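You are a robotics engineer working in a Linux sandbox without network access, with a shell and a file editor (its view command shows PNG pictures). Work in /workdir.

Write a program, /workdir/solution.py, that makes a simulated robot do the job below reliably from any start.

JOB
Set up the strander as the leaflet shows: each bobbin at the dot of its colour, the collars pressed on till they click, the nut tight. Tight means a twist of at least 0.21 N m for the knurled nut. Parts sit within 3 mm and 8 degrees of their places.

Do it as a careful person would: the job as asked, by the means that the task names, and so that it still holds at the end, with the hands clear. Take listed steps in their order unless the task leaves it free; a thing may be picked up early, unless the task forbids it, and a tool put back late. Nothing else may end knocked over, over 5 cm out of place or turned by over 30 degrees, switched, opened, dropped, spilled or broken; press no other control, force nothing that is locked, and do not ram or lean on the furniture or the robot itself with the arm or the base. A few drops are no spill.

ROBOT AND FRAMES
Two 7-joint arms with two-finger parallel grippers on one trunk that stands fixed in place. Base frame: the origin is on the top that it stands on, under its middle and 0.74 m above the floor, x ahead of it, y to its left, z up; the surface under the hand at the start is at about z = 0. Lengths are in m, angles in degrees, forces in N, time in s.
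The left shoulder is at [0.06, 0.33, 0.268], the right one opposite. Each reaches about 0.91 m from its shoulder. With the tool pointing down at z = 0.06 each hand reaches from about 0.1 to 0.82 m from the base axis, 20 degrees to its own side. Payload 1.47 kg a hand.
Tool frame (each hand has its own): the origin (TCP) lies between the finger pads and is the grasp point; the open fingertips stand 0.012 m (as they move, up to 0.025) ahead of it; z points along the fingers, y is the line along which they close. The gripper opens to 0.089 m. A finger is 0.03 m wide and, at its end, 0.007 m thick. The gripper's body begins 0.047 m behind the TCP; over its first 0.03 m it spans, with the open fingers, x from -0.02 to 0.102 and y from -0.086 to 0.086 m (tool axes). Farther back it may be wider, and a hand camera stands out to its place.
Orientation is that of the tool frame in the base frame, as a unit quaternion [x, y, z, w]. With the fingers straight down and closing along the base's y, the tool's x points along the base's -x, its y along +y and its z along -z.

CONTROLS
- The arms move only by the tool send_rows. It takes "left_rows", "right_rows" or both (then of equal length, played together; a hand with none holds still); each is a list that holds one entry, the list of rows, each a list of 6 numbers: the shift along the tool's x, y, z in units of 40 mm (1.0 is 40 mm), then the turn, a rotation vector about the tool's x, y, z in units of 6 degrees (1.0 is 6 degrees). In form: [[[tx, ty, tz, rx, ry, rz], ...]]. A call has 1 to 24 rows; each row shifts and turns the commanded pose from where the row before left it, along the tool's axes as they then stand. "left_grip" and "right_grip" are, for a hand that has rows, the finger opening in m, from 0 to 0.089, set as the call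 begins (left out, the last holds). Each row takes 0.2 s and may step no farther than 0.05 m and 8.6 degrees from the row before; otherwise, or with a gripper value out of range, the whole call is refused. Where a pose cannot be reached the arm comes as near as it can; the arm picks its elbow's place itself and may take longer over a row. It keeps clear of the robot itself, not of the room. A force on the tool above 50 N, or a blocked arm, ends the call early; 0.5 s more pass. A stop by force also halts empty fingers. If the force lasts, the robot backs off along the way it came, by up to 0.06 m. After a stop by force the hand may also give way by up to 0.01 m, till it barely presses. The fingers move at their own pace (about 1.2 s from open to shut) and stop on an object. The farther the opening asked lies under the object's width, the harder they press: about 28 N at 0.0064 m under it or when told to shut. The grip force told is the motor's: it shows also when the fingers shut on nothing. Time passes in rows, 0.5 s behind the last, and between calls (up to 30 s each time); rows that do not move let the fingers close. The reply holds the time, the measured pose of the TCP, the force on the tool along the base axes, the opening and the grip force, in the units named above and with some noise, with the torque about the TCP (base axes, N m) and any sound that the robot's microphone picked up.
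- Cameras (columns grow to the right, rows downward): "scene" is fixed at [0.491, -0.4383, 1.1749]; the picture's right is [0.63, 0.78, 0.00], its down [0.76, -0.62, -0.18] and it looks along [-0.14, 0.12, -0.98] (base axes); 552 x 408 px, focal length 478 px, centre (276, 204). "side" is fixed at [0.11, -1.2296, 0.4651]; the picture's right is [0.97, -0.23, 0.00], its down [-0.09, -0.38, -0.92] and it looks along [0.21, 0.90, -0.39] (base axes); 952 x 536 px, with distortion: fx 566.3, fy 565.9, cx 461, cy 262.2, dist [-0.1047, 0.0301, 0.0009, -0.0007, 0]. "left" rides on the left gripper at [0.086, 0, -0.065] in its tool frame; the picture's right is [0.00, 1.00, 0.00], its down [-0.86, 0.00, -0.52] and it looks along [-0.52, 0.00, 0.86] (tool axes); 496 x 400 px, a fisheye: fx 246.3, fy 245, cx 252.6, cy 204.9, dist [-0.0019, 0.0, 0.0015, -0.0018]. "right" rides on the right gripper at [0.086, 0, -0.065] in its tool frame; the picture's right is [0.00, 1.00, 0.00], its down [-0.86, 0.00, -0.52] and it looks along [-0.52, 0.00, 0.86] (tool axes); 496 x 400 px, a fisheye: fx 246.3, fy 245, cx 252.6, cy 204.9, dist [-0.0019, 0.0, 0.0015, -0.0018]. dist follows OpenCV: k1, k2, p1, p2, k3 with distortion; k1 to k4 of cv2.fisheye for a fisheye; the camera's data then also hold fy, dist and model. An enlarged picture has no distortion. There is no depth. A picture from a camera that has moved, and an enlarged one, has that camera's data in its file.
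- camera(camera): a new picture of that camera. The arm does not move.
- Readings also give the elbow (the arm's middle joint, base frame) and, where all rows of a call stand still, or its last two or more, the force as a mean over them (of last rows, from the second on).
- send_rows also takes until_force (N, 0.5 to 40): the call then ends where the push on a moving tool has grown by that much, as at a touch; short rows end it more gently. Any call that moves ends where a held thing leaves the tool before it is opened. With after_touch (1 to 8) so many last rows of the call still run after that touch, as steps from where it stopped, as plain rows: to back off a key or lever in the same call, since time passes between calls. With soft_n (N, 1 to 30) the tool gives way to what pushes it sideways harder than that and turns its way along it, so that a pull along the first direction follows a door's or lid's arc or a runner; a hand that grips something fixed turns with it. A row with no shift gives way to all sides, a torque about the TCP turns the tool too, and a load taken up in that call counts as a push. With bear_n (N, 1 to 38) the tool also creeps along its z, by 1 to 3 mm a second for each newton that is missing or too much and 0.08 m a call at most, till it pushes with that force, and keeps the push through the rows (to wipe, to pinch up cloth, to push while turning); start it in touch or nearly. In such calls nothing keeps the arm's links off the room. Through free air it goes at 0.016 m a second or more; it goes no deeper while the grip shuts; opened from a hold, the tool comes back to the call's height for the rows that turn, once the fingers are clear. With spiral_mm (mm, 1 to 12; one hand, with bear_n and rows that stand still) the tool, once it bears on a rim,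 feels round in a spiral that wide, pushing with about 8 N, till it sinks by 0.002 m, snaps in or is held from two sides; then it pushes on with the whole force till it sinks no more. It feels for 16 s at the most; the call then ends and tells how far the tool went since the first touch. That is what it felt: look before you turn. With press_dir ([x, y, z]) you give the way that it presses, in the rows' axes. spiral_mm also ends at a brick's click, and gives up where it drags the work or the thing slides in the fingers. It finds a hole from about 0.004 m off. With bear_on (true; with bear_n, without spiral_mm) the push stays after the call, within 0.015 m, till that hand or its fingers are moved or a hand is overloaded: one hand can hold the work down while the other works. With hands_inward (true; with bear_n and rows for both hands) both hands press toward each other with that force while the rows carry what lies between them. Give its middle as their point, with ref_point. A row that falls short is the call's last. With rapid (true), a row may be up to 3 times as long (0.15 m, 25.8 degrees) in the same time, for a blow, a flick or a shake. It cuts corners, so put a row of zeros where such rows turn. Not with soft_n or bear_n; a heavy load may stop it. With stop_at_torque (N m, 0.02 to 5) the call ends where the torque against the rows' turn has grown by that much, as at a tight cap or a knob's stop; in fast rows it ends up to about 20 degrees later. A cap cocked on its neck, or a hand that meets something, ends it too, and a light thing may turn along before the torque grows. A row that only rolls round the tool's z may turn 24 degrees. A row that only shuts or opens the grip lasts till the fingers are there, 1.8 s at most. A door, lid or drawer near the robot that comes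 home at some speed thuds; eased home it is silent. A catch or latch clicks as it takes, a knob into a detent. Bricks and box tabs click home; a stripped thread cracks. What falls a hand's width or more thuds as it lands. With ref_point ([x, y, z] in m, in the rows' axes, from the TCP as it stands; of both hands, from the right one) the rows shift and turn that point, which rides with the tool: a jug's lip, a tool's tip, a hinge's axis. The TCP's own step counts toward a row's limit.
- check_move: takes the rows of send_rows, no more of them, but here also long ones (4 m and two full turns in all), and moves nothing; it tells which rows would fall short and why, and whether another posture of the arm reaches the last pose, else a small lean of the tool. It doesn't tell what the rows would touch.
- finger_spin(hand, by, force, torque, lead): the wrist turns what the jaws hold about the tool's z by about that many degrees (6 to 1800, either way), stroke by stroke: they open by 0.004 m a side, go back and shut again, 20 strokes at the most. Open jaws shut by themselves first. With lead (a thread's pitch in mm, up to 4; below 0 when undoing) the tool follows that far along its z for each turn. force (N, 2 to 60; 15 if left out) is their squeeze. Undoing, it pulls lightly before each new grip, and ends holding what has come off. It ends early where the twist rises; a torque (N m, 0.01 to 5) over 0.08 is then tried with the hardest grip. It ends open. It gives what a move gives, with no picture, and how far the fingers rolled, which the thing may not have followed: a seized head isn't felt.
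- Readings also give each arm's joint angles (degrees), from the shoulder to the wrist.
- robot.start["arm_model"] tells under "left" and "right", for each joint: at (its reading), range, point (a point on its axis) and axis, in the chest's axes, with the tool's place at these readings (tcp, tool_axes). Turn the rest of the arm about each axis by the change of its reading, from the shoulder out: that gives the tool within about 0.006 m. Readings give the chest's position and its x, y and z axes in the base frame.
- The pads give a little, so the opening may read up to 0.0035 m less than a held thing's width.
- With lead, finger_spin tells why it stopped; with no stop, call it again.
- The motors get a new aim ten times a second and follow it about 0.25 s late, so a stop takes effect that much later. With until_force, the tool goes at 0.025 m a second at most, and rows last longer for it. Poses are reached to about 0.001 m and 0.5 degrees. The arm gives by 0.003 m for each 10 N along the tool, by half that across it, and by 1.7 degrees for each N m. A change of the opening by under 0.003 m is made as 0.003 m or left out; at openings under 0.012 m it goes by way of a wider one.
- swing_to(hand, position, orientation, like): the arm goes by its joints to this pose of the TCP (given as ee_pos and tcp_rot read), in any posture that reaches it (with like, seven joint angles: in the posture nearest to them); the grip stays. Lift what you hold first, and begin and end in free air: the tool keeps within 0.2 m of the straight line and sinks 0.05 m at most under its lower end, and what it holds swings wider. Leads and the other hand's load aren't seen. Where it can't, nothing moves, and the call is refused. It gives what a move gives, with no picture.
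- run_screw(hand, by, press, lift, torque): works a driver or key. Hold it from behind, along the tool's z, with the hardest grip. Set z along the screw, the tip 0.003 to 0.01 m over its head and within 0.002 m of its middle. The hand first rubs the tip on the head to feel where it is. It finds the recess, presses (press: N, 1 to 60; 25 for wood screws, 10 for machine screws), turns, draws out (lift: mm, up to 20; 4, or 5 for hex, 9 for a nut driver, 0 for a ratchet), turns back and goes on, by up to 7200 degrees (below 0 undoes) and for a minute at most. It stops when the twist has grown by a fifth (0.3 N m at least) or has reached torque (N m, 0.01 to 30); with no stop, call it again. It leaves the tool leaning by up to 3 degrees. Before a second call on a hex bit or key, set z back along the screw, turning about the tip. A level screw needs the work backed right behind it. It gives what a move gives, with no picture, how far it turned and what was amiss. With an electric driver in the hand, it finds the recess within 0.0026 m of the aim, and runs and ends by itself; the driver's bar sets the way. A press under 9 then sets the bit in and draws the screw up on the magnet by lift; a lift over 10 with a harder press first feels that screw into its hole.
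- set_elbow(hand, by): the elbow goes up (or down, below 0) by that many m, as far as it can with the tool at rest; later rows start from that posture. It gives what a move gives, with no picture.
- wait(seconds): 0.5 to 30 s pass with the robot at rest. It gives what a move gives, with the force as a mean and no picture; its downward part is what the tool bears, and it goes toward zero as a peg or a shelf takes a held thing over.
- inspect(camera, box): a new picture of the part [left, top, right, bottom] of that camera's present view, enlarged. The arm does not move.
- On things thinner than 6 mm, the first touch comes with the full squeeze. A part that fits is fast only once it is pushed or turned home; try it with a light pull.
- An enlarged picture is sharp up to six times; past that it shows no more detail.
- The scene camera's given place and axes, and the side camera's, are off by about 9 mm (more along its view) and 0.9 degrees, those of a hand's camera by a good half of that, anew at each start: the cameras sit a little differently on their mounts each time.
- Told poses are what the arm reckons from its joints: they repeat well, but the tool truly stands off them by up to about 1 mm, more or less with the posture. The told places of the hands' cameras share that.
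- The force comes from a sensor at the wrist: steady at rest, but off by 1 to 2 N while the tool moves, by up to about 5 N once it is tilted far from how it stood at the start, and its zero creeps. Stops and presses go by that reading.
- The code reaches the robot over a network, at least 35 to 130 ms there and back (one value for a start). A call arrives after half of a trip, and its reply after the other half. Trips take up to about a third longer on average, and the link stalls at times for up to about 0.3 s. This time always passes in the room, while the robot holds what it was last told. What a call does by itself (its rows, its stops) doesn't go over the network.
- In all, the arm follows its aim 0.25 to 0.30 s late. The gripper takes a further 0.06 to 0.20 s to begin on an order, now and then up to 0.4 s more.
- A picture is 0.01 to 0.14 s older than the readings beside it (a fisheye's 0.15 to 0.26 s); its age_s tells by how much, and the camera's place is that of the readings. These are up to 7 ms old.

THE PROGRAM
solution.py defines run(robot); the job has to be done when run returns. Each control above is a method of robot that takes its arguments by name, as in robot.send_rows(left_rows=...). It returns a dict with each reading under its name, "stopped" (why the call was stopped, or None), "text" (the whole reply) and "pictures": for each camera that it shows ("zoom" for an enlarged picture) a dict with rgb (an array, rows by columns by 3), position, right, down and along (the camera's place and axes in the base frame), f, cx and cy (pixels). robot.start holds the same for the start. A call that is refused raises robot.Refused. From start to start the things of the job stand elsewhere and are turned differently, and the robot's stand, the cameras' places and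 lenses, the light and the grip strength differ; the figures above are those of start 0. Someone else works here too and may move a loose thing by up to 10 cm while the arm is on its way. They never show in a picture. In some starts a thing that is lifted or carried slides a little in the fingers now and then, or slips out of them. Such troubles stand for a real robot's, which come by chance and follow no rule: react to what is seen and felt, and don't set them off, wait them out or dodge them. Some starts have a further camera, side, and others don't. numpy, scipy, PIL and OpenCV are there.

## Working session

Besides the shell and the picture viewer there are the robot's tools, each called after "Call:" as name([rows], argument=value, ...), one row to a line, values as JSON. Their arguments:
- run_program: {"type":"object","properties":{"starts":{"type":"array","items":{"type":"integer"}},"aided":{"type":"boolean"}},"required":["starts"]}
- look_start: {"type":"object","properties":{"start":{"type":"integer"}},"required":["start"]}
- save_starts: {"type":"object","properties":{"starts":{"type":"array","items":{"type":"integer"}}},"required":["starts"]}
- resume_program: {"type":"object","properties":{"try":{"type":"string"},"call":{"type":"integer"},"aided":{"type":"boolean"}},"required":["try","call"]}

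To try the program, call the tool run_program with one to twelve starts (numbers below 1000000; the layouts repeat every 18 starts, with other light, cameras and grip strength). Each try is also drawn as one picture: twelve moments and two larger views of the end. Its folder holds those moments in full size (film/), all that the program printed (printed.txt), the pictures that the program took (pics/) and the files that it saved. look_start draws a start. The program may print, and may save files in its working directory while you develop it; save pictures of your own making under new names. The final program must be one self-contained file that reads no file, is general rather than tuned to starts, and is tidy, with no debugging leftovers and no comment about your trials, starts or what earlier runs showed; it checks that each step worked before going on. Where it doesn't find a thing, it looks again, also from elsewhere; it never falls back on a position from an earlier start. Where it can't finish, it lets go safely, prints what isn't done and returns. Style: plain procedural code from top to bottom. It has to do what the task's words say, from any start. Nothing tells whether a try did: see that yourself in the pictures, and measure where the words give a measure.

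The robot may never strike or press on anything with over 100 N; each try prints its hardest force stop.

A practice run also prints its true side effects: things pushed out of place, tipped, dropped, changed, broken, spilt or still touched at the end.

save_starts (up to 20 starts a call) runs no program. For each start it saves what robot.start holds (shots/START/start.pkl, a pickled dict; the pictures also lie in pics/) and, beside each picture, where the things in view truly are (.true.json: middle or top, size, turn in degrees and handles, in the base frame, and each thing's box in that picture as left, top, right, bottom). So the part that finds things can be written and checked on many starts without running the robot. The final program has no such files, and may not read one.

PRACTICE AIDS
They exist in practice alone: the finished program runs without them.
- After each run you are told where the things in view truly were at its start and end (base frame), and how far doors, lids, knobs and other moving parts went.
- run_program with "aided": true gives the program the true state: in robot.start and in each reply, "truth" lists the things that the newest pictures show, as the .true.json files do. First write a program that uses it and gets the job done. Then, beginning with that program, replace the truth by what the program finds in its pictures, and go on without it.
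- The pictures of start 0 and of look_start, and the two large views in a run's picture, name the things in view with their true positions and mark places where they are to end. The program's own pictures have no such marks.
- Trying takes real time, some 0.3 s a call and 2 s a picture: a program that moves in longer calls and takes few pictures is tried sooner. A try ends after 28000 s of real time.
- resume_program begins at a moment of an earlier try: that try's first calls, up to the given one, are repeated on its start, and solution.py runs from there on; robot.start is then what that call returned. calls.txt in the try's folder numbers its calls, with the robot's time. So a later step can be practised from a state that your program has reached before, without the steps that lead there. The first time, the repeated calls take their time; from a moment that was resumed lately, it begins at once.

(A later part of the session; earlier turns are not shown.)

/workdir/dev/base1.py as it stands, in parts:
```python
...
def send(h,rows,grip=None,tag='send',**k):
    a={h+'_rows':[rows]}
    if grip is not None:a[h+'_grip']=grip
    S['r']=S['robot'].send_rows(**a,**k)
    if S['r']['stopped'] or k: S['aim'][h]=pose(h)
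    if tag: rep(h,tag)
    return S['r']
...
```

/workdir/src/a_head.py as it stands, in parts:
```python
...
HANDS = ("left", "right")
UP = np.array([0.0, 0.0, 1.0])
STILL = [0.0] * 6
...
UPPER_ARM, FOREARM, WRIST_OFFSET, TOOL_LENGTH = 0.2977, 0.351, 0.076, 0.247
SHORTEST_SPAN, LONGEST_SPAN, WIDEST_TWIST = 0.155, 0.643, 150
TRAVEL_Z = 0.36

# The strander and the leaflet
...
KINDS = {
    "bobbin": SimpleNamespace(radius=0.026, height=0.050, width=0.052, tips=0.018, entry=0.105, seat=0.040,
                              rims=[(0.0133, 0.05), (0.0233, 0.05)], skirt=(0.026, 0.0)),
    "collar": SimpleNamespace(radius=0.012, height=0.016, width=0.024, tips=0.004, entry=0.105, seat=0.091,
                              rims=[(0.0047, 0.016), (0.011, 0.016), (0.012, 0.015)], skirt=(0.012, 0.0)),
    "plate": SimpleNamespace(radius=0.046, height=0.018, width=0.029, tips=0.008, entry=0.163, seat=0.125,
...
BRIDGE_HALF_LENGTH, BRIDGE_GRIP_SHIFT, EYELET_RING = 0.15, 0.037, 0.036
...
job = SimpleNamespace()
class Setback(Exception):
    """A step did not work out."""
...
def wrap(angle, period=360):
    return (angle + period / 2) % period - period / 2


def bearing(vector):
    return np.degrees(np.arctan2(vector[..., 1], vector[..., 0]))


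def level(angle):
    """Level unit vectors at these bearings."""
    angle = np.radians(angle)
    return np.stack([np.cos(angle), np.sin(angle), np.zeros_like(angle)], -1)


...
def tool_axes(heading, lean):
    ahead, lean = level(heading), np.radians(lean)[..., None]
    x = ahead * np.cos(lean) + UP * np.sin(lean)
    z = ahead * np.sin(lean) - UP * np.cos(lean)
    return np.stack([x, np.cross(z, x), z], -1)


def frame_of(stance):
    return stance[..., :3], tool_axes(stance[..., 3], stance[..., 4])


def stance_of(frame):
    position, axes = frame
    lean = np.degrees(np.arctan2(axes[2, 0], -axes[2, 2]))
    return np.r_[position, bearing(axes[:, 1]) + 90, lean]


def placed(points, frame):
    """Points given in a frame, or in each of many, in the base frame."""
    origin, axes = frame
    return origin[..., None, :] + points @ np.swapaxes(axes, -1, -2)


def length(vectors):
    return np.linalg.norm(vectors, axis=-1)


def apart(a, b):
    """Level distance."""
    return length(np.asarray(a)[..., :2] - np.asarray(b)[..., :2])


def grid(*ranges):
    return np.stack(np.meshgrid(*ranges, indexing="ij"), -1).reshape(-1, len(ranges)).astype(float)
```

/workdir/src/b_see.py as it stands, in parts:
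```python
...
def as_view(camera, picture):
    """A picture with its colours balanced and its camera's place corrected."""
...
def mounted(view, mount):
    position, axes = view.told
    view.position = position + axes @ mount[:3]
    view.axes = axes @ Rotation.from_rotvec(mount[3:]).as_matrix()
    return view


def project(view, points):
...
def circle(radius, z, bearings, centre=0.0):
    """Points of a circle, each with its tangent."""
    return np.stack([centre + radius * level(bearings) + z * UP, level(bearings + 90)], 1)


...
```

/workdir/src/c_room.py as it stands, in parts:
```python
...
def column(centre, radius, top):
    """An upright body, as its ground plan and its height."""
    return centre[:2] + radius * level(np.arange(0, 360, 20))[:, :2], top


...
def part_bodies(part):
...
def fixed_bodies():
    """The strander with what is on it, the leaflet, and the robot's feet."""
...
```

View /workdir/start0/pics/000_scene.png

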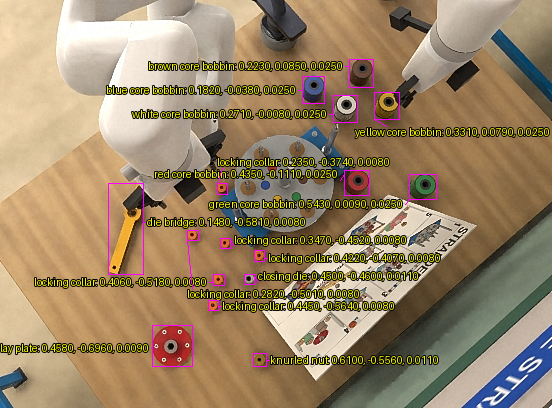

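```bash
cd /workdir && cat dev/ba1.py; cat shots/0/pics/000_scene.true.json | head -c 1500; echo; python3 -c "
import pickle
s=pickle.load(open('shots/0/start.pkl','rb'))
print(s.keys()); print(s['arm_model']); print({k:(v if k!='rgb' else None) for k,v in s['pictures']['left'].items()})
"; cat runs/009_start0/printed.txt | tail -32 | cut -c1-260
```

```text
import pickle,numpy as np,cv2
from scipy.spatial.transform import Rotation as Rot
from scipy.optimize import least_squares
from scipy.ndimage import map_coordinates,gaussian_filter
L=pickle.load(open('runs/006_start0/log.pkl','rb'))
def cam(v,d):
    A=np.array([v['right'],v['down'],v['along']]).T
    u,_,w=np.linalg.svd(A);A=u@w
    return v['position']+A@d[:3],A@Rot.from_rotvec(d[3:6]).as_matrix()
def proj(v,c,P):
    q=(P-c[0])@c[1]
    return np.stack([v['cx']+v['f']*q[...,0]/q[...,2],v['cy']+v['f']*q[...,1]/q[...,2]],-1)
def ringcentre(g,e):
    a=np.linspace(0,2*np.pi,48,endpoint=False)
    th=np.radians(e[2]);M=np.array([[np.cos(th),-np.sin(th)],[np.sin(th),np.cos(th)]])
    u=(np.c_[np.cos(a)*e[1][0]/2,np.sin(a)*e[1][1]/2])@M.T
    s=np.linspace(0.85,1.3,46)
    P=np.array(e[0])+u[:,None]*s[None,:,None]
    pr=map_coordinates(g,[P[...,1],P[...,0]],order=3)
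    k=pr.argmin(1)
    pts=P[np.arange(48),k].astype(np.float32)
    return cv2.fitEllipse(pts)
if __name__=='__main__':
  obs=[]
  for i,v in enumerate(L):
    if v['tag']!='top':continue
    g=v['rgb'].max(2);gf=gaussian_filter(g.astype(float),0.7)
    m=(g<80).astype(np.uint8)
    cs,h=cv2.findContours(m,cv2.RETR_CCOMP,cv2.CHAIN_APPROX_NONE)
    for c,hh in zip(cs,h[0]):
        if hh[3]>=0 and 200<cv2.contourArea(c)<3000:
            e=cv2.fitEllipse(c)
            if abs(np.pi*e[1][0]*e[1][1]/4/cv2.contourArea(c)-1)<0.03:
                e=ringcentre(gf,e)
                obs.append((i,np.array(e[0]),e[1]))
  print(len(obs))
  def model(x):
    a=x[3]+np.arange(6)*np.pi/3
    return np.c_[x[0]+x[4]*np.cos(a),x[1]+x[4]*np.sin(a),np.full(6,x[2])]
  x=np.r_[0.326,-0.249,0.045,0,0.044,np.zeros(6)]
  def res(x):
    P=model(x);out=[]
    for i,uv,_ in obs:
        p=proj(L[i],cam(L[i],x[5:]),P);d=p-uv
        out+=list(d[np.argmin(np.hypot(*d.T))])
    return np.array(out)
  r=least_squares(res,x,loss='cauchy',x_scale=0.001);x=r.x
  print(x[:5],np.degrees(x[3]),x[5:8]*1000,np.degrees(x[8:]),np.median(abs(r.fun)))
  R=r.fun.reshape(-1,2)
  for i in range(13):
    k=[j for j,o in enumerate(obs) if o[0]==i and abs(R[j]).max()<5]
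    print(i,len(k),R[k].mean(0).round(2),R[k].std(0).round(2),L[i]['f'],L[i]['joints'])
  np.save('dev/x0.npy',x)
{"time_s": 0.0, "things": [{"name": "red core bobbin", "centre": [0.435, -0.111, 0.025], "size": [0.052, 0.052, 0.05], "yaw": 43.0, "tilt": 0, "foot_top_z": [0.0, 0.05], "box": [344, 170, 369, 195]}, {"name": "blue core bobbin", "centre": [0.182, -0.038, 0.025], "size": [0.052, 0.052, 0.05], "yaw": 56.0, "tilt": 0, "foot_top_z": [0.0, 0.05], "box": [302, 76, 324, 103]}, {"name": "yellow core bobbin", "centre": [0.331, 0.079, 0.025], "size": [0.052, 0.052, 0.05], "yaw": -159.0, "tilt": 0, "foot_top_z": [0.0, 0.05], "box": [374, 92, 399, 119]}, {"name": "green core bobbin", "centre": [0.543, 0.009, 0.025], "size": [0.052, 0.052, 0.05], "yaw": 21.0, "tilt": 0, "foot_top_z": [0.0, 0.05], "box": [409, 174, 436, 199]}, {"name": "brown core bobbin", "centre": [0.223, 0.085, 0.025], "size": [0.052, 0.052, 0.05], "yaw": 39.0, "tilt": 0, "foot_top_z": [0.0, 0.05], "box": [349, 59, 373, 87]}, {"name": "white core bobbin", "centre": [0.271, -0.008, 0.025], "size": [0.052, 0.052, 0.05], "yaw": -79.0, "tilt": 0, "foot_top_z": [0.0, 0.05], "box": [333, 95, 357, 122]}, {"name": "lay plate", "centre": [0.458, -0.696, 0.009], "size": [0.091, 0.092, 0.018], "yaw": -98.0, "tilt": 0, "foot_top_z": [0.0, 0.018], "box": [152, 325, 192, 366]}, {"name": "die bridge", "centre": [0.148, -0.581, 0.008], "size": [0.3, 0.04, 0.015], "yaw": -54.0, "tilt": 0, "foot_top_z": [0.0, 0.015], "box": [108, 183, 143, 274]}, {"name": "closing die", "centre": [0.45, -0.46, 0.011], "size": [0.024, 0.024, 0.021], "yaw"
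dict_keys(['stopped', 'text', 'time_s', 'left_ee_pos', 'left_tcp_rot', 'left_ft_force', 'left_ft_torque', 'left_grip_width', 'left_gripper_force', 'left_joint angles', 'left_elbow', 'right_ee_pos', 'right_tcp_rot', 'right_ft_force', 'right_ft_torque', 'right_grip_width', 'right_gripper_force', 'right_joint angles', 'right_elbow', 'chest position', 'chest axes', 'pictures', 'arm_model'])
{'left': {'at': [39.65, -0.17, 5.76, 91.64, 0.01, 88.55, -134.65], 'range': [[-175.0, 175.0], [-116.0, 118.0], [-175.0, 175.0], [-3.0, 181.0], [-175.0, 175.0], [-95.0, 178.0], [-175.0, 175.0]], 'point': [[0.06, 0.33, 0.0], [0.06, 0.33, 0.0], [0.0593, 0.3306, 0.293], [0.0962, 0.2932, 0.2932], [0.3379, 0.0479, 0.3619], [0.3379, 0.0479, 0.3619], [0.3912, -0.0062, 0.2648]], 'axis': [[0.0, 0.0, -1.0], [0.6381, 0.7699, 0.0], [0.0023, -0.0019, -1.0], [0.7122, 0.702, 0.0003], [-0.7017, 0.712, 0.0257], [0.7122, 0.702, 0.0001], [0.0002, -0.0003, 1.0]], 'slides': [False, False, False, False, False, False, False], 'tcp': [0.3912, -0.0062, 0.115], 'tool_axes': [[-1.0, 0.0011, 0.0002], [0.0011, 1.0, 0.0003], [-0.0002, 0.0003, -1.0]]}, 'right': {'at': [-48.72, -39.4, 12.37, 113.68, 8.05, 104.89, 142.95], 'range': [[-175.0, 175.0], [-116.0, 118.0], [-175.0, 175.0], [-3.0, 181.0], [-175.0, 175.0], [-95.0, 178.0], [-175.0, 175.0]], 'point': [[0.06, -0.33, 0.0], [0.06, -0.33, 0.0], [-0.0627, -0.1902, 0.2264], [-0.0281, -0.2126, 0.259], [0.227, -0.3912, 0.4213], [0.227, -0.3912, 0.4213], [0.2876, -0.437, 0.3244]], 'axis': [[0.0, 0.0, 1.0], [0.7515, 0.6598, 0.0], [-0.4188, 0.477, 0.7727], [0.6249, 0.7688, -0.1359], [0.7716, -0.5816, 0.2575], [0.602, 0.7985, -0.0006], [0.0001, -0.0008, -1.0]], 'slides': [False, False, False, False, False, False, False], 'tcp': [0.2877, -0.4372, 0.1746], 'tool_axes': [[-1.0, -0.0006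, -0.0001], [-0.0006, 1.0, -0.0008], [0.0001, -0.0008, -1.0]]}}
{'position': array([ 0.305 , -0.0064,  0.4466]), 'right': array([0.0019, 1.    , 0.0022]), 'down': array([ 0.8559, -0.0028,  0.517 ]), 'along': array([ 0.517 ,  0.0009, -0.8559]), 'f': 246.3, 'cx': 252.6, 'cy': 204.9, 'fy': 245.0, 'dist': array([-0.0019,  0.    ,  0.0015, -0.0018]), 'model': 'fisheye', 'age_s': 0.237, 'rgb': None}
at t 14.3 [0.5433, 0.0093, 0.0399] F [0.3, -0.1, -0.3] T [0.0, 0.04, 0.01] w 0.0749 0.0 J7 -45.1 None []
grip 0.044 t 16.6 [0.5432, 0.009, 0.0402] F [0.1, 0.1, 0.3] T [-0.07, 0.01, 0.01] w 0.0515 27.2 J7 -45.1 None []
lifted t 19.2 [0.5439, 0.0085, 0.2795] F [0.0, 0.3, -2.1] T [-0.04, -0.01, 0.01] w 0.0515 27.6 J7 -49.5 None []
hover t 25.6 [0.4139, -0.2502, 0.1547] F [0.5, 0.1, -1.7] T [-0.02, 0.07, 0.0] w 0.0515 27.4 J7 9.7 None []
insert t 32.2 [0.4136, -0.2504, 0.0852] F [0.3, 0.0, -1.7] T [0.0, 0.04, 0.0] w 0.0515 27.5 J7 11.3 None []
insert t 33.6 [0.414, -0.2501, 0.0803] F [0.0, -0.2, -2.1] T [0.01, -0.01, 0.0] w 0.0515 27.1 J7 11.5 stopped in row 3 (right hand): the force on the tool changed by as much as was asked; the commanded pose now lies on the row's line, as far along as the tool 
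grip 0.064 t 34.8 [0.414, -0.2501, 0.0803] F [0.1, 0.0, 0.0] T [0.0, 0.02, 0.01] w 0.0637 0.1 J7 11.5 None []
at t 42.5 [0.443, -0.5637, 0.0252] F [0.8, 0.0, 0.2] T [0.0, 0.1, 0.01] w 0.0446 0.0 J7 -7.5 None []
grip 0.016 t 44.6 [0.443, -0.5636, 0.0255] F [-0.9, -0.2, 2.7] T [0.0, 0.08, 0.0] w 0.0238 27.6 J7 -7.3 None []
lifted t 47.4 [0.4419, -0.5656, 0.2766] F [0.3, 0.0, 0.0] T [-0.01, 0.05, 0.0] w 0.0238 27.1 J7 -0.5 None []
hover t 52.2 [0.4117, -0.2508, 0.1393] F [0.0, 0.1, 0.2] T [-0.03, 0.0, 0.0] w 0.0238 27.2 J7 10.2 None []
insert t 55.0 [0.412, -0.2506, 0.1296] F [-0.2, -0.1, 0.2] T [0.03, 0.04, 0.0] w 0.0238 26.9 J7 10.4 stopped in row 5 (right hand): the force on the tool changed by as much as was asked; the commanded pose now lies on the row's line, as far along as the tool g
bear t 56.6 [0.4115, -0.2503, 0.1274] F [-7.6, 0.5, 12.0] T [0.04, 0.28, 0.01] w 0.0238 27.9 J7 10.3 None []
bear t 58.2 [0.4113, -0.25, 0.1152] F [-12.3, -0.3, 21.7] T [-0.08, 0.3, 0.0] w 0.0238 26.7 J7 10.9 None ['heard: snap']
grip 0.036 t 59.9 [0.4112, -0.2501, 0.1151] F [0.0, 0.1, 0.1] T [-0.02, 0.0, 0.0] w 0.0356 0.1 J7 10.9 None []
at t 68.4 [0.4614, -0.6967, 0.028] F [-0.4, 1.2, 5.2] T [0.01, 0.23, -0.02] w 0.05 0.9 J7 16.6 None []
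grip 0.022 t 70.4 [0.4614, -0.6981, 0.03] F [-1.2, -0.2, 8.1] T [0.13, -0.18, 0.11] w 0.0288 27.9 J7 16.7 None []
lifted t 72.4 [0.4609, -0.6963, 0.2716] F [-0.1, -0.2, -1.8] T [0.03, 0.01, 0.0] w 0.0288 28.0 J7 22.0 None []
hover t 77.5 [0.3264, -0.2512, 0.1988] F [0.5, -0.2, -1.1] T [0.02, 0.07, 0.0] w 0.0288 28.1 J7 10.4 None []
insert t 82.8 [0.3268, -0.2506, 0.155] F [0.3, 0.3, 0.6] T [0.0, 0.02, 0.01] w 0.0288 27.9 J7 10.5 stopped in row 18 (right hand): the force on the tool changed by as much as was asked; the commanded pose now lies on the row's line, as far along as the tool go
grip 0.042 t 83.8 [0.3261, -0.2512, 0.1551] F [0.2, 0.2, 0.1] T [-0.03, 0.04, 0.01] w 0.0418 0.1 J7 10.4 None []
at t 91.9 [0.6095, -0.5555, 0.0309] F [0.1, 0.1, -0.2] T [-0.03, 0.02, -0.01] w 0.0497 0.0 J7 33.7 None []
grip 0.020 t 94.0 [0.6094, -0.5553, 0.0307] F [0.2, 0.0, 0.0] T [-0.02, 0.04, 0.0] w 0.0277 27.6 J7 33.7 None []
lifted t 96.2 [0.6091, -0.5552, 0.2791] F [0.3, 0.0, -1.0] T [-0.01, 0.05, 0.0] w 0.0277 27.8 J7 35.5 None []
hover t 101.3 [0.3246, -0.2506, 0.2042] F [0.3, 0.0, 0.0] T [-0.01, 0.03, 0.01] w 0.0277 27.4 J7 11.4 None []
insert t 105.0 [0.3244, -0.2501, 0.1814] F [0.5, 0.0, -0.1] T [0.05, 0.06, 0.01] w 0.0277 27.4 J7 11.3 stopped in row 10 (right hand): the force on the tool changed by as much as was asked; the commanded pose now lies on the row's line, as far along as the too
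spin t 169.0 [0.3254, -0.2504, 0.1774] F [-0.1, 0.0, 0.0] T [0.0, -0.01, 0.01] w 0.0418 0.0 J7 169.0 None ['fingers rolled: 1080.0', 'strokes: 7']
spin t 232.3 [0.3257, -0.2497, 0.1737] F [0.0, -0.4, -0.2] T [0.05, 0.0, 0.01] w 0.0418 0.1 J7 170.2 None ['fingers rolled: 900.0', 'strokes: 6']
spin t 268.4 [0.3249, -0.2498, 0.1727] F [0.2, -0.7, -0.2] T [0.1, 0.04, 0.02] w 0.0418 0.1 J7 49.0 the twist at the wrist rose to the torque asked for ['fingers rolled: 189.0', 'strokes: 4', 'stopped: the twist at the wrist rose to the torque asked for']
```

```bash
cd /workdir && cat dev/lay.py; ls pics
```

```text
import json,pickle,glob,numpy as np,cv2
exec(open('dev/col.py').read().split('ring=')[0])
out=[];res={}
for i in range(18):
    best=None
    for j in (i,i+18,i+36):
        try:s=pickle.load(open(f'shots/{j}/start.pkl','rb'))
        except: continue
        pic=s['pictures']['scene']
        im,p=rect(pic,[.4,0],.025,.6,.004);f=im.astype(np.float32)+5
        c=f/f.sum(2,keepdims=True)
        blue=((c[...,2]>.42)&(c[...,0]<.2)).astype(np.float32);grey=((abs(c[...,0]-c[...,2])<.07)&(f.sum(2)>200)&(f.sum(2)<560)&(abs(c[...,1]-.333)<.02)).astype(np.float32)
        a=np.arange(-45,46)*.004;X,Y=np.meshgrid(a,a);R=np.hypot(X,Y)
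        d=cv2.filter2D(grey,-1,((R<.118)/(R<.118).sum()).astype(np.float32))
        for yaw in range(-20,160,2):
            u=X*np.cos(np.radians(yaw))+Y*np.sin(np.radians(yaw));v=-X*np.sin(np.radians(yaw))+Y*np.cos(np.radians(yaw))
            m=(abs(u)<.07)&(abs(v)<.16)&(R>.125)
            sc=d*cv2.filter2D(blue,-1,(m/m.sum()).astype(np.float32))
            k=np.unravel_index(sc.argmax(),sc.shape)
            if best is None or sc[k]>best[0]:best=(sc[k],j,-.2+k[1]*.004,-.6+k[0]*.004,yaw,pic)
    sc,j,x,y,yaw,pic=best
    if i==15: yaw-=180
    print(i,j,round(float(sc),2),round(x,3),round(y,3),yaw);res[i]=(x,y,yaw)
    a=np.arange(-.45,.5,.003);b=np.arange(.8,-.8,-.003);t=np.radians(yaw)
    V,U=np.meshgrid(b,a[::-1]);P=np.stack([x+U*np.cos(t)-V*np.sin(t),y+U*np.sin(t)+V*np.cos(t),0*U],-1)
    p=proj(pic,P).astype(np.float32);im=cv2.remap(pic['rgb'],p[...,0],p[...,1],cv2.INTER_LINEAR)
    im[(abs(U-np.round(U,1))<.0015)&(np.arange(len(b))%4==0)]=(255,0,255);im[(abs(V-np.round(V,1))<.0015)&(np.arange(len(a))[:,None]%4==0)]=(255,0,255)
    out.append(im[:260,120:430])
cv2.imwrite('pics/m.png',np.vstack([np.hstack(out[k:k+6]) for k in (0,6,12)])[...,::-1])
pickle.dump(res,open('dev/str.pkl','wb'))
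m.png
m2.png
scenes0.png
scenes1.png
sides.png
```

```bash
cd /workdir && cat > dev/plot_lay.py <<'EOF'
import pickle,json,glob,numpy as np,cv2
ref=pickle.load(open('dev/str.pkl','rb'))
tiles=[];ALL={}
for L in range(18):
    T={}
    for d in glob.glob('shots/*'):
        if int(d[6:])%18==L:
            for f in glob.glob(d+'/pics/*.true.json'):
                for t in json.load(open(f))['things']: T[(t['name'],tuple(t['centre']))]=t
    ALL[L]=list(T.values())
    im=np.full((240,380,3),255,np.uint8);s=200
    P=lambda x,y:(int(190-y*s),int(205-x*s))
    x,y,yaw=ref[L];cv2.circle(im,P(x,y),int(.12*s),(128,128,128),1)
    for k in(-1,1):cv2.circle(im,P(.06,.33*k),int(.055*s),(0,0,0),1);cv2.circle(im,P(.06,.33*k),int(.22*s),(200,200,200),1);cv2.circle(im,P(.06,.33*k),int(.71*s),(200,200,200),1)
    cv2.circle(im,P(0,0),int(.05*s),(0,0,0),1)
    for t in ALL[L]:
        c=t['centre'];n=t['name'].split()[-1]
        if n=='bridge':
            a=np.radians(t['yaw']);cv2.line(im,P(c[0]+.15*np.cos(a),c[1]+.15*np.sin(a)),P(c[0]-.15*np.cos(a),c[1]-.15*np.sin(a)),(0,160,255),4)
        elif n in('bobbin','collar','plate','nut','die'): cv2.circle(im,P(c[0],c[1]),max(2,int(t['size'][0]/2*s)),{'bobbin':(255,0,0),'collar':(0,100,255),'plate':(0,0,200),'nut':(0,150,0),'die':(90,90,90)}[n],-1)
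    cv2.putText(im,f'{L} ({len(T)})',(3,15),0,.5,(0,0,0));tiles.append(im)
cv2.imwrite('pics/m.png',np.vstack([np.hstack(tiles[k:k+3]) for k in range(0,18,3)]))
pickle.dump(ALL,open('dev/lay.pkl','wb'))
print(set(t['name'] for L in ALL.values() for t in L))
EOF
python3 dev/plot_lay.py
```

```text
{'knurled nut', 'green core bobbin', 'white core bobbin', 'brown core bobbin', 'locking collar', 'yellow core bobbin', 'lay plate', 'die bridge', 'red core bobbin', 'closing die', 'blue core bobbin'}
```

View /workdir/pics/m.png

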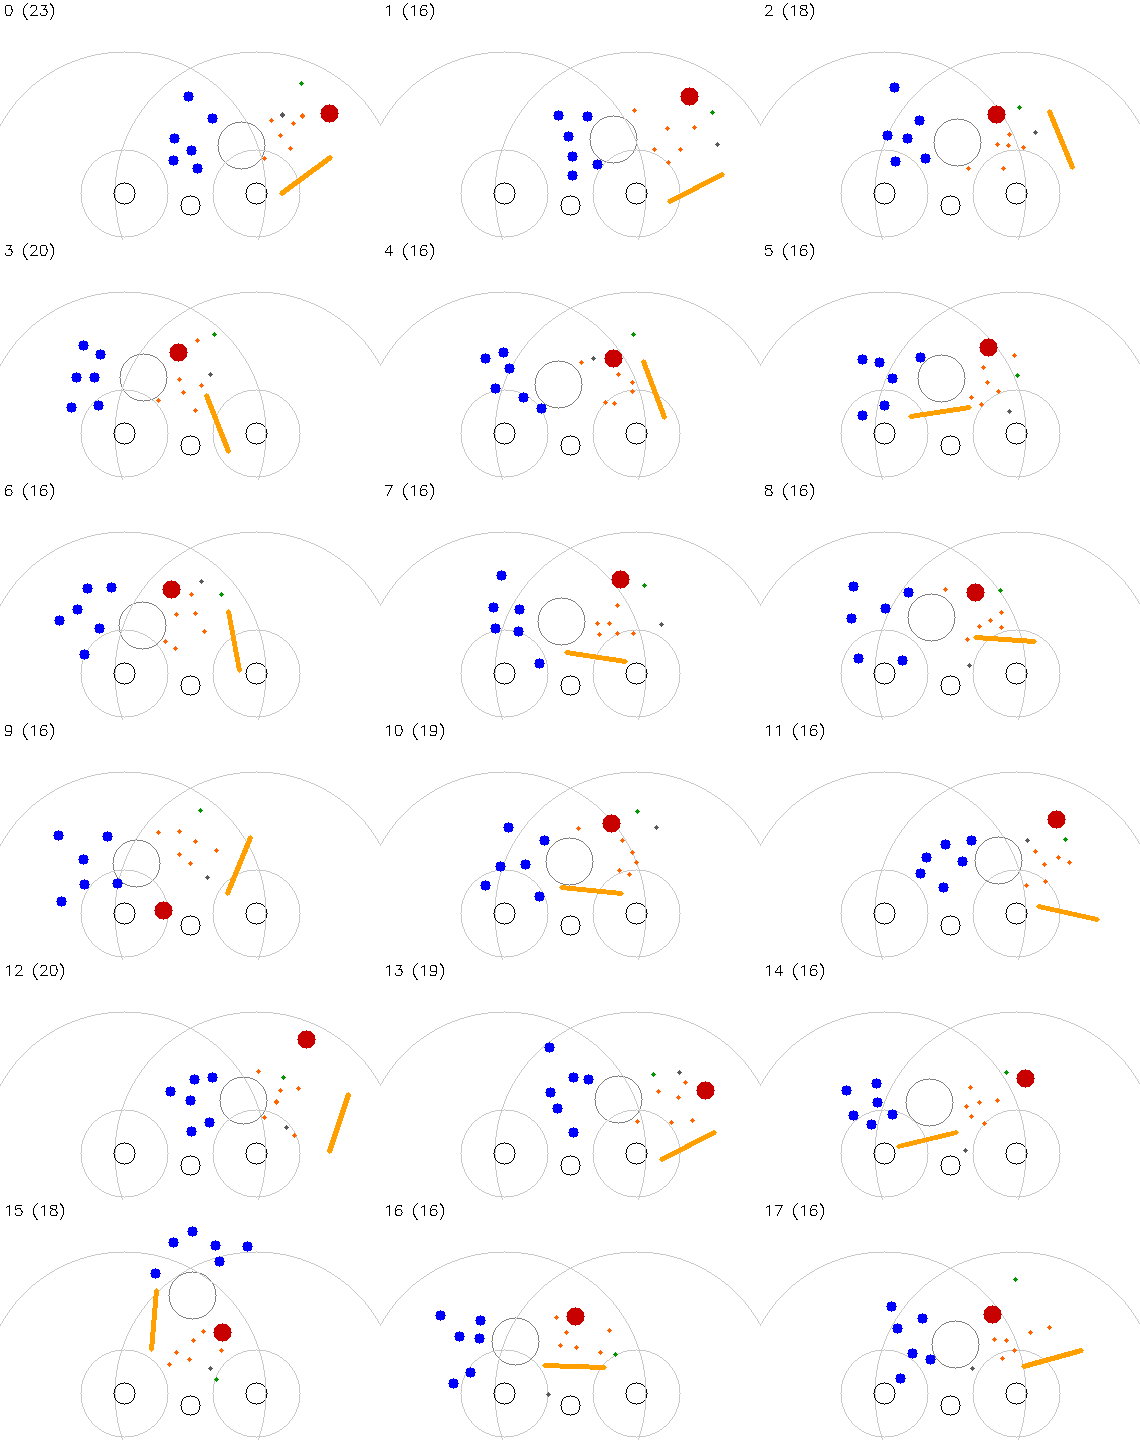

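```bash
cd /workdir && cat > src/d_plan.py <<'EOF'
# ---------------------------------------------------------------- room for the hands

def other(hand):
    return HANDS[1 - HANDS.index(hand)]


def raised(stances, rise):
    return stances + (0, 0, rise, 0, 0)


def fingertip(opening):
    """How far the fingertips stand ahead of the TCP."""
    return np.sqrt(0.056 ** 2 - (opening / 2 - 0.009) ** 2) - 0.031


def hand_points(opening):
    """Points that fill the fingers, their links, the gripper's body and its camera, in the tool frame."""
    tip, half = fingertip(opening), opening / 2
    boxes = [((-0.015, 0.015), (half, half + 0.007), (tip - 0.012, tip)),
             ((-0.015, 0.015), (half, half + 0.013), (tip - 0.04, tip - 0.012)),
             ((-0.012, 0.012), (half, half + 0.017), (tip - 0.055, tip - 0.04)),
             ((-0.008, 0.008), (half, 0.052 + 0.39 * opening), (-0.1, -0.028 - 0.3 * opening)),
             ((-0.022, 0.03), (0, 0.051), (-0.08, -0.046)), ((-0.037, 0.037), (0, 0.051), (-0.15, -0.08)),
             ((-0.057, -0.033), (0, 0.017), (-0.118, -0.082)), ((0.037, 0.075), (0, 0.006), (-0.125, -0.088)),
             ((0.075, 0.105), (0, 0.014), (-0.098, -0.064))]
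    points = np.concatenate([grid(*[np.linspace(low, high, int((high - low) / 0.014) + 2) for low, high in box])
                             for box in boxes])
    return np.r_[points, points * (1, -1, 1)]


def part_points(kind):
    """Points under a part, in its own frame."""
    points = grid([0.5, 1], np.arange(0, 360, 20))
    points = KINDS[kind].radius * points[:, :1] * level(points[:, 1])
    if kind == "bridge":
        points = np.r_[points, grid(np.linspace(-1, 1, 21) * BRIDGE_HALF_LENGTH, [-0.012, 0.012], [0])]
    return points


def arm_shape(hand, stances):
    """With the elbow up: the span from shoulder to wrist, the wrist's twist, and points round the links."""
    position, axes = frame_of(stances)
    shoulder, pointing = job.shoulder[hand], axes[..., 2]
    flange = position - TOOL_LENGTH * pointing
    wrist = flange + WRIST_OFFSET * square_to(pointing, shoulder - flange)
    span = length(wrist - shoulder)[..., None]
    outward, along = (wrist - shoulder) / span, (UPPER_ARM ** 2 + span ** 2 - FOREARM ** 2) / (2 * span)
    elbow = shoulder + along * outward + np.sqrt(np.maximum(UPPER_ARM ** 2 - along ** 2, 0)) * square_to(outward, UP)
    centres = np.stack([elbow, (elbow + wrist) / 2, wrist, flange, flange + 0.07 * pointing], -2)
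    points = centres[..., None, :] + 0.045 * np.r_[level(np.arange(0, 360, 45)), [-UP]]
    return span[..., 0], wrap(stances[..., 3] - bearing(flange - shoulder)), points.reshape(*span.shape[:-1], -1, 3)


def cells_of(points):
    return np.int32(np.round(points[..., :2] / MAP_STEP)) + MAP_CELLS // 2


def height_maps(hand):
    """The tops of all that this hand could hit, with things widened by each of the margins."""
    bodies = fixed_bodies() + [job.wall, column(job.shoulder[other(hand)], 0.06, 2.0)]
    bodies += [body for part in job.loose for body in part_bodies(part)]
    maps = []
    for margin in MARGINS:
        heights = np.zeros((MAP_CELLS, MAP_CELLS), np.float32)
        for plan, top in sorted(bodies, key=lambda body: body[1]):
            cv2.fillConvexPoly(heights, cells_of(plan), float(top))
            cv2.polylines(heights, [cells_of(plan)], True, float(top), round(2 * margin / MAP_STEP))
        maps.append(heights)
    return maps


def overlap(heights, points):
    """How far the deepest of these points lies under the map."""
    cells = np.clip(cells_of(points), 0, MAP_CELLS - 1)
    return (heights[cells[..., 1], cells[..., 0]] - points[..., 2]).max(-1)


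def stance_costs(hand, stances, opening, rise, maps):
    """How awkward each stance is, with a way straight up from it; infinite where the hand cannot work."""
    costs = np.zeros(len(stances))
    for height in (0, rise):
        span, twist, arm = arm_shape(hand, raised(stances, height))
        room = np.minimum(span - SHORTEST_SPAN, LONGEST_SPAN - span)
        costs += 0.3 * (twist / WIDEST_TWIST) ** 4 + np.clip(1 - room / 0.03, 0, 1) ** 2
        costs[(room < 0) | (np.abs(twist) > WIDEST_TWIST) | (overlap(maps[-1], arm) > 0)] = np.inf
    hopeful = np.flatnonzero(np.isfinite(costs))
    points = placed(hand_points(opening), frame_of(stances[hopeful]))
    for heights, price in zip(maps, (np.inf, 3.0, 0.7)):
        costs[hopeful[overlap(heights, points) > -0.001]] += price
    return costs


def route(hand, start, goal, points, heights):
    """The lowest clear way round the arm's base from one stance to another, or None."""
    shoulder = job.shoulder[hand]
    ends = np.array([[bearing(end[:3] - shoulder), apart(end, shoulder), end[2],
                      wrap(end[3] - bearing(end[:3] - shoulder)), end[4]] for end in (start, goal)])
    swing, stretch, _, twist, tilt = ends[1] - ends[0]
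    ways = []
    for bulge in (0, -0.05, 0.05, -0.1, 0.1, -0.2, 0.2):
        distance = np.hypot(np.radians(swing) * ends[:, 1].max(), abs(stretch) + 3 * abs(bulge))
        count = int(max(distance / 0.022, np.hypot(swing + twist, tilt) / 7)) + 2
        azimuth, radius, z, twists, lean = np.linspace(*ends, count).T
        radius = radius + bulge * np.sin(np.linspace(0, np.pi, count))
        way = np.column_stack([shoulder[:2] + radius[:, None] * level(azimuth)[:, :2], z, azimuth + twists, lean])
        body = placed(points, frame_of(way))
        z = z + np.maximum(np.maximum(overlap(heights, body) + 0.012, CARRY_Z - body[..., 2].min(1)), 0)
        z = np.minimum(np.maximum.accumulate(z), np.maximum.accumulate(z[::-1])[::-1])
        way[:, 2] = np.maximum(z, np.maximum(np.r_[z[1:], 0], np.r_[0, z[:-1]]))
        way = np.r_[[start], way, [goal]]
        span, _, arm = arm_shape(hand, way)
        trouble = np.maximum(np.maximum(SHORTEST_SPAN - span, span - LONGEST_SPAN), overlap(heights, arm))
        if trouble.max() <= max(trouble[0], 0) + 0.002 and radius.min() > 0.08 and z.max() < 0.55:
            ways.append((way[:, 2].sum(), way[1:]))
    return min(ways, key=lambda way: way[0])[1] if ways else None


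# ---------------------------------------------------------------- moving

def call(control, **arguments):
    reply = getattr(job.robot, control)(**arguments)
    job.readings.update(reply)
    return reply


def tool(hand):
    """The tool's frame as the arm reads it."""
    return np.array(job.readings[f"{hand}_ee_pos"]), Rotation.from_quat(job.readings[f"{hand}_tcp_rot"]).as_matrix()


def jaws(hand):
    return job.readings[f"{hand}_grip_width"]


def rows_along(start, stances, stride, sweep=8):
    """The rows that lead from a frame through these stances."""
    (position, axes), rows = start, []
    for goal, goal_axes in zip(*frame_of(np.array(stances))):
        turn = Rotation.from_matrix(axes.T @ goal_axes).as_rotvec(degrees=True)
        count = int(max(length(goal - position) / stride, length(turn) / sweep)) + 1
        for _ in range(count):
            rows.append(np.r_[axes.T @ (goal - position) / count / 0.04, turn / count / 6].tolist())
            axes = axes @ Rotation.from_rotvec(turn / count, degrees=True).as_matrix()
        position = goal
    return rows


def send(hand, rows, **options):
    return call("send_rows", **{f"{hand}_rows": [rows]}, **options)


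def move(hand, stances, stride=0.04, **options):
    """Take the hand through these stances; tell why it stopped short, if it did."""
    rows = rows_along(job.aim[hand], stances, stride)
    for first in range(0, len(rows), 24):
        stopped = send(hand, rows[first:first + 24], **options)["stopped"]
        if stopped:
            job.aim[hand] = tool(hand)
            return stopped
    job.aim[hand] = frame_of(stances[-1])
    return None


def glide(hand, stances, within=0.002):
    """Move through free air, and make up for what the arm misses at the end."""
    position, axes = frame_of(stances[-1])
    for _ in range(4):
        stopped = move(hand, stances)
        if stopped:
            raise Setback(f"the {hand} hand was {stopped}")
        miss = max(length(tool(hand)[0] - position), 0.05 * np.abs(tool(hand)[1] - axes).max())
        if miss < within:
            return
        job.aim[hand], stances = tool(hand), stances[-1:]
    if miss > 0.003:
        raise Setback(f"the {hand} hand falls short")


def set_jaws(hand, opening):
    send(hand, [STILL], **{f"{hand}_grip": float(opening)})


def in_reach(hand, stances):
    marks = np.unique(np.linspace(0, len(stances) - 2, 20).astype(int))
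    rows = rows_along(job.aim[hand], [*stances[marks], stances[-1]], 1.0, 180)
    return "fall short" not in job.robot.check_move(**{f"{hand}_rows": [rows]})["text"]


def go_to_best(hand, stances, costs, rise, maps, load=np.zeros((0, 3))):
    """Travel to a place straight above the cheapest of these stances that the arm can get to; tell which."""
    points = np.r_[hand_points(jaws(hand)), load]
    for choice in np.argsort(costs)[:min(np.isfinite(costs).sum(), 12)]:
        way = route(hand, stance_of(job.aim[hand]), raised(stances[choice], rise), points, maps[-1])
        if way is not None and in_reach(hand, np.r_[way, [stances[choice]]]):
            job.parked.discard(hand)
            if way[0, 2] > job.aim[hand][0][2] + 0.005:
                glide(hand, way[:1])
            if way[-1, 2] < way[-2, 2] - 0.005:
                glide(hand, way[:-1])
                way = way[-1:]
            glide(hand, way)
            return choice
    raise Setback(f"the {hand} hand finds no way")


def park(hand):
    """Swing the arm out to its own side, high over the bench."""
    if hand in job.parked:
        return
    shoulder, maps = job.shoulder[hand], height_maps(hand)
    azimuth, radius = grid(np.arange(-15, 166, 15) * np.sign(shoulder[1]), [0.42, 0.32]).T
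    stances = np.column_stack([shoulder[:2] + radius[:, None] * level(azimuth)[:, :2],
                               np.full(len(radius), PARK_Z), azimuth, np.zeros(len(radius))])
    costs = stance_costs(hand, stances, jaws(hand), 0, maps) + np.abs(np.abs(azimuth) - 95) / 20 - radius
    go_to_best(hand, stances, costs, 0, maps)
    job.parked.add(hand)


def take_picture(camera):
    call("wait", seconds=0.5)
    return as_view(camera, call("camera", camera=camera)["pictures"][camera])


def close_up(hand, point, radius):
    """An enlarged picture of what lies within this radius of a point."""
    call("wait", seconds=0.5)
    position, axes = tool(hand)
    lens = job.lens[hand]
    lens.told = (position + axes @ lens.on_tool[0], axes @ lens.on_tool[1])
    pixel = project(mounted(lens, job.mount[hand]), point)
    size = np.array(lens.image.shape[1::-1])
    half = int(np.clip(lens.focal[0] * radius / length(point - lens.position), 41, size.min() // 2))
    middle = np.clip(np.round(pixel), half, size - half)
    box = [int(edge) for edge in (*middle - half, *middle + half)]
    return as_view(hand, call("inspect", camera=hand, box=box)["pictures"]["zoom"])


def look_stances(point, distance, slant=15):
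    """Stances that have a point at this distance from the camera, so many degrees off the tool's axis."""
    heading, lean = grid(np.arange(0, 360, 15), [-20, -10, 0, 10, 20, 35, 50]).T
    sight = CAMERA_AT + distance * np.array([-np.sin(np.radians(slant)), 0, np.cos(np.radians(slant))])
    return np.column_stack([point - tool_axes(heading, lean) @ sight, heading, lean])


def look_costs(hand, stances, maps, heading=None):
    heading = stance_of(job.aim[hand])[3] if heading is None else heading
    return (stance_costs(hand, stances, jaws(hand), 0, maps) + ((stances[:, 4] - 3) / 15) ** 2
            + np.abs(wrap(stances[:, 3] - heading)) / 120)
EOF
python3 - <<'EOF'
import re
p='/workdir/src/a_head.py';s=open(p).read()
s=s.replace('''TRAVEL_Z = 0.36
''','''CAMERA_AT = np.array([0.086, 0.0, -0.065])
CARRY_Z, PARK_Z = 0.062, 0.36

# The height maps
MAP_STEP, MAP_CELLS, MARGINS = 0.002, 1200, (0.003, 0.008, 0.02)
''')
s=s.replace('''def apart(a, b):''','''def square_to(axis, vector):
    """The unit vector along the part of a vector that is square to a unit axis."""
    vector = vector - axis * (axis * vector).sum(-1, keepdims=True)
    return vector / length(vector)[..., None]


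def apart(a, b):''')
open(p,'w').write(s)
EOF
```

```text
(no output)
```

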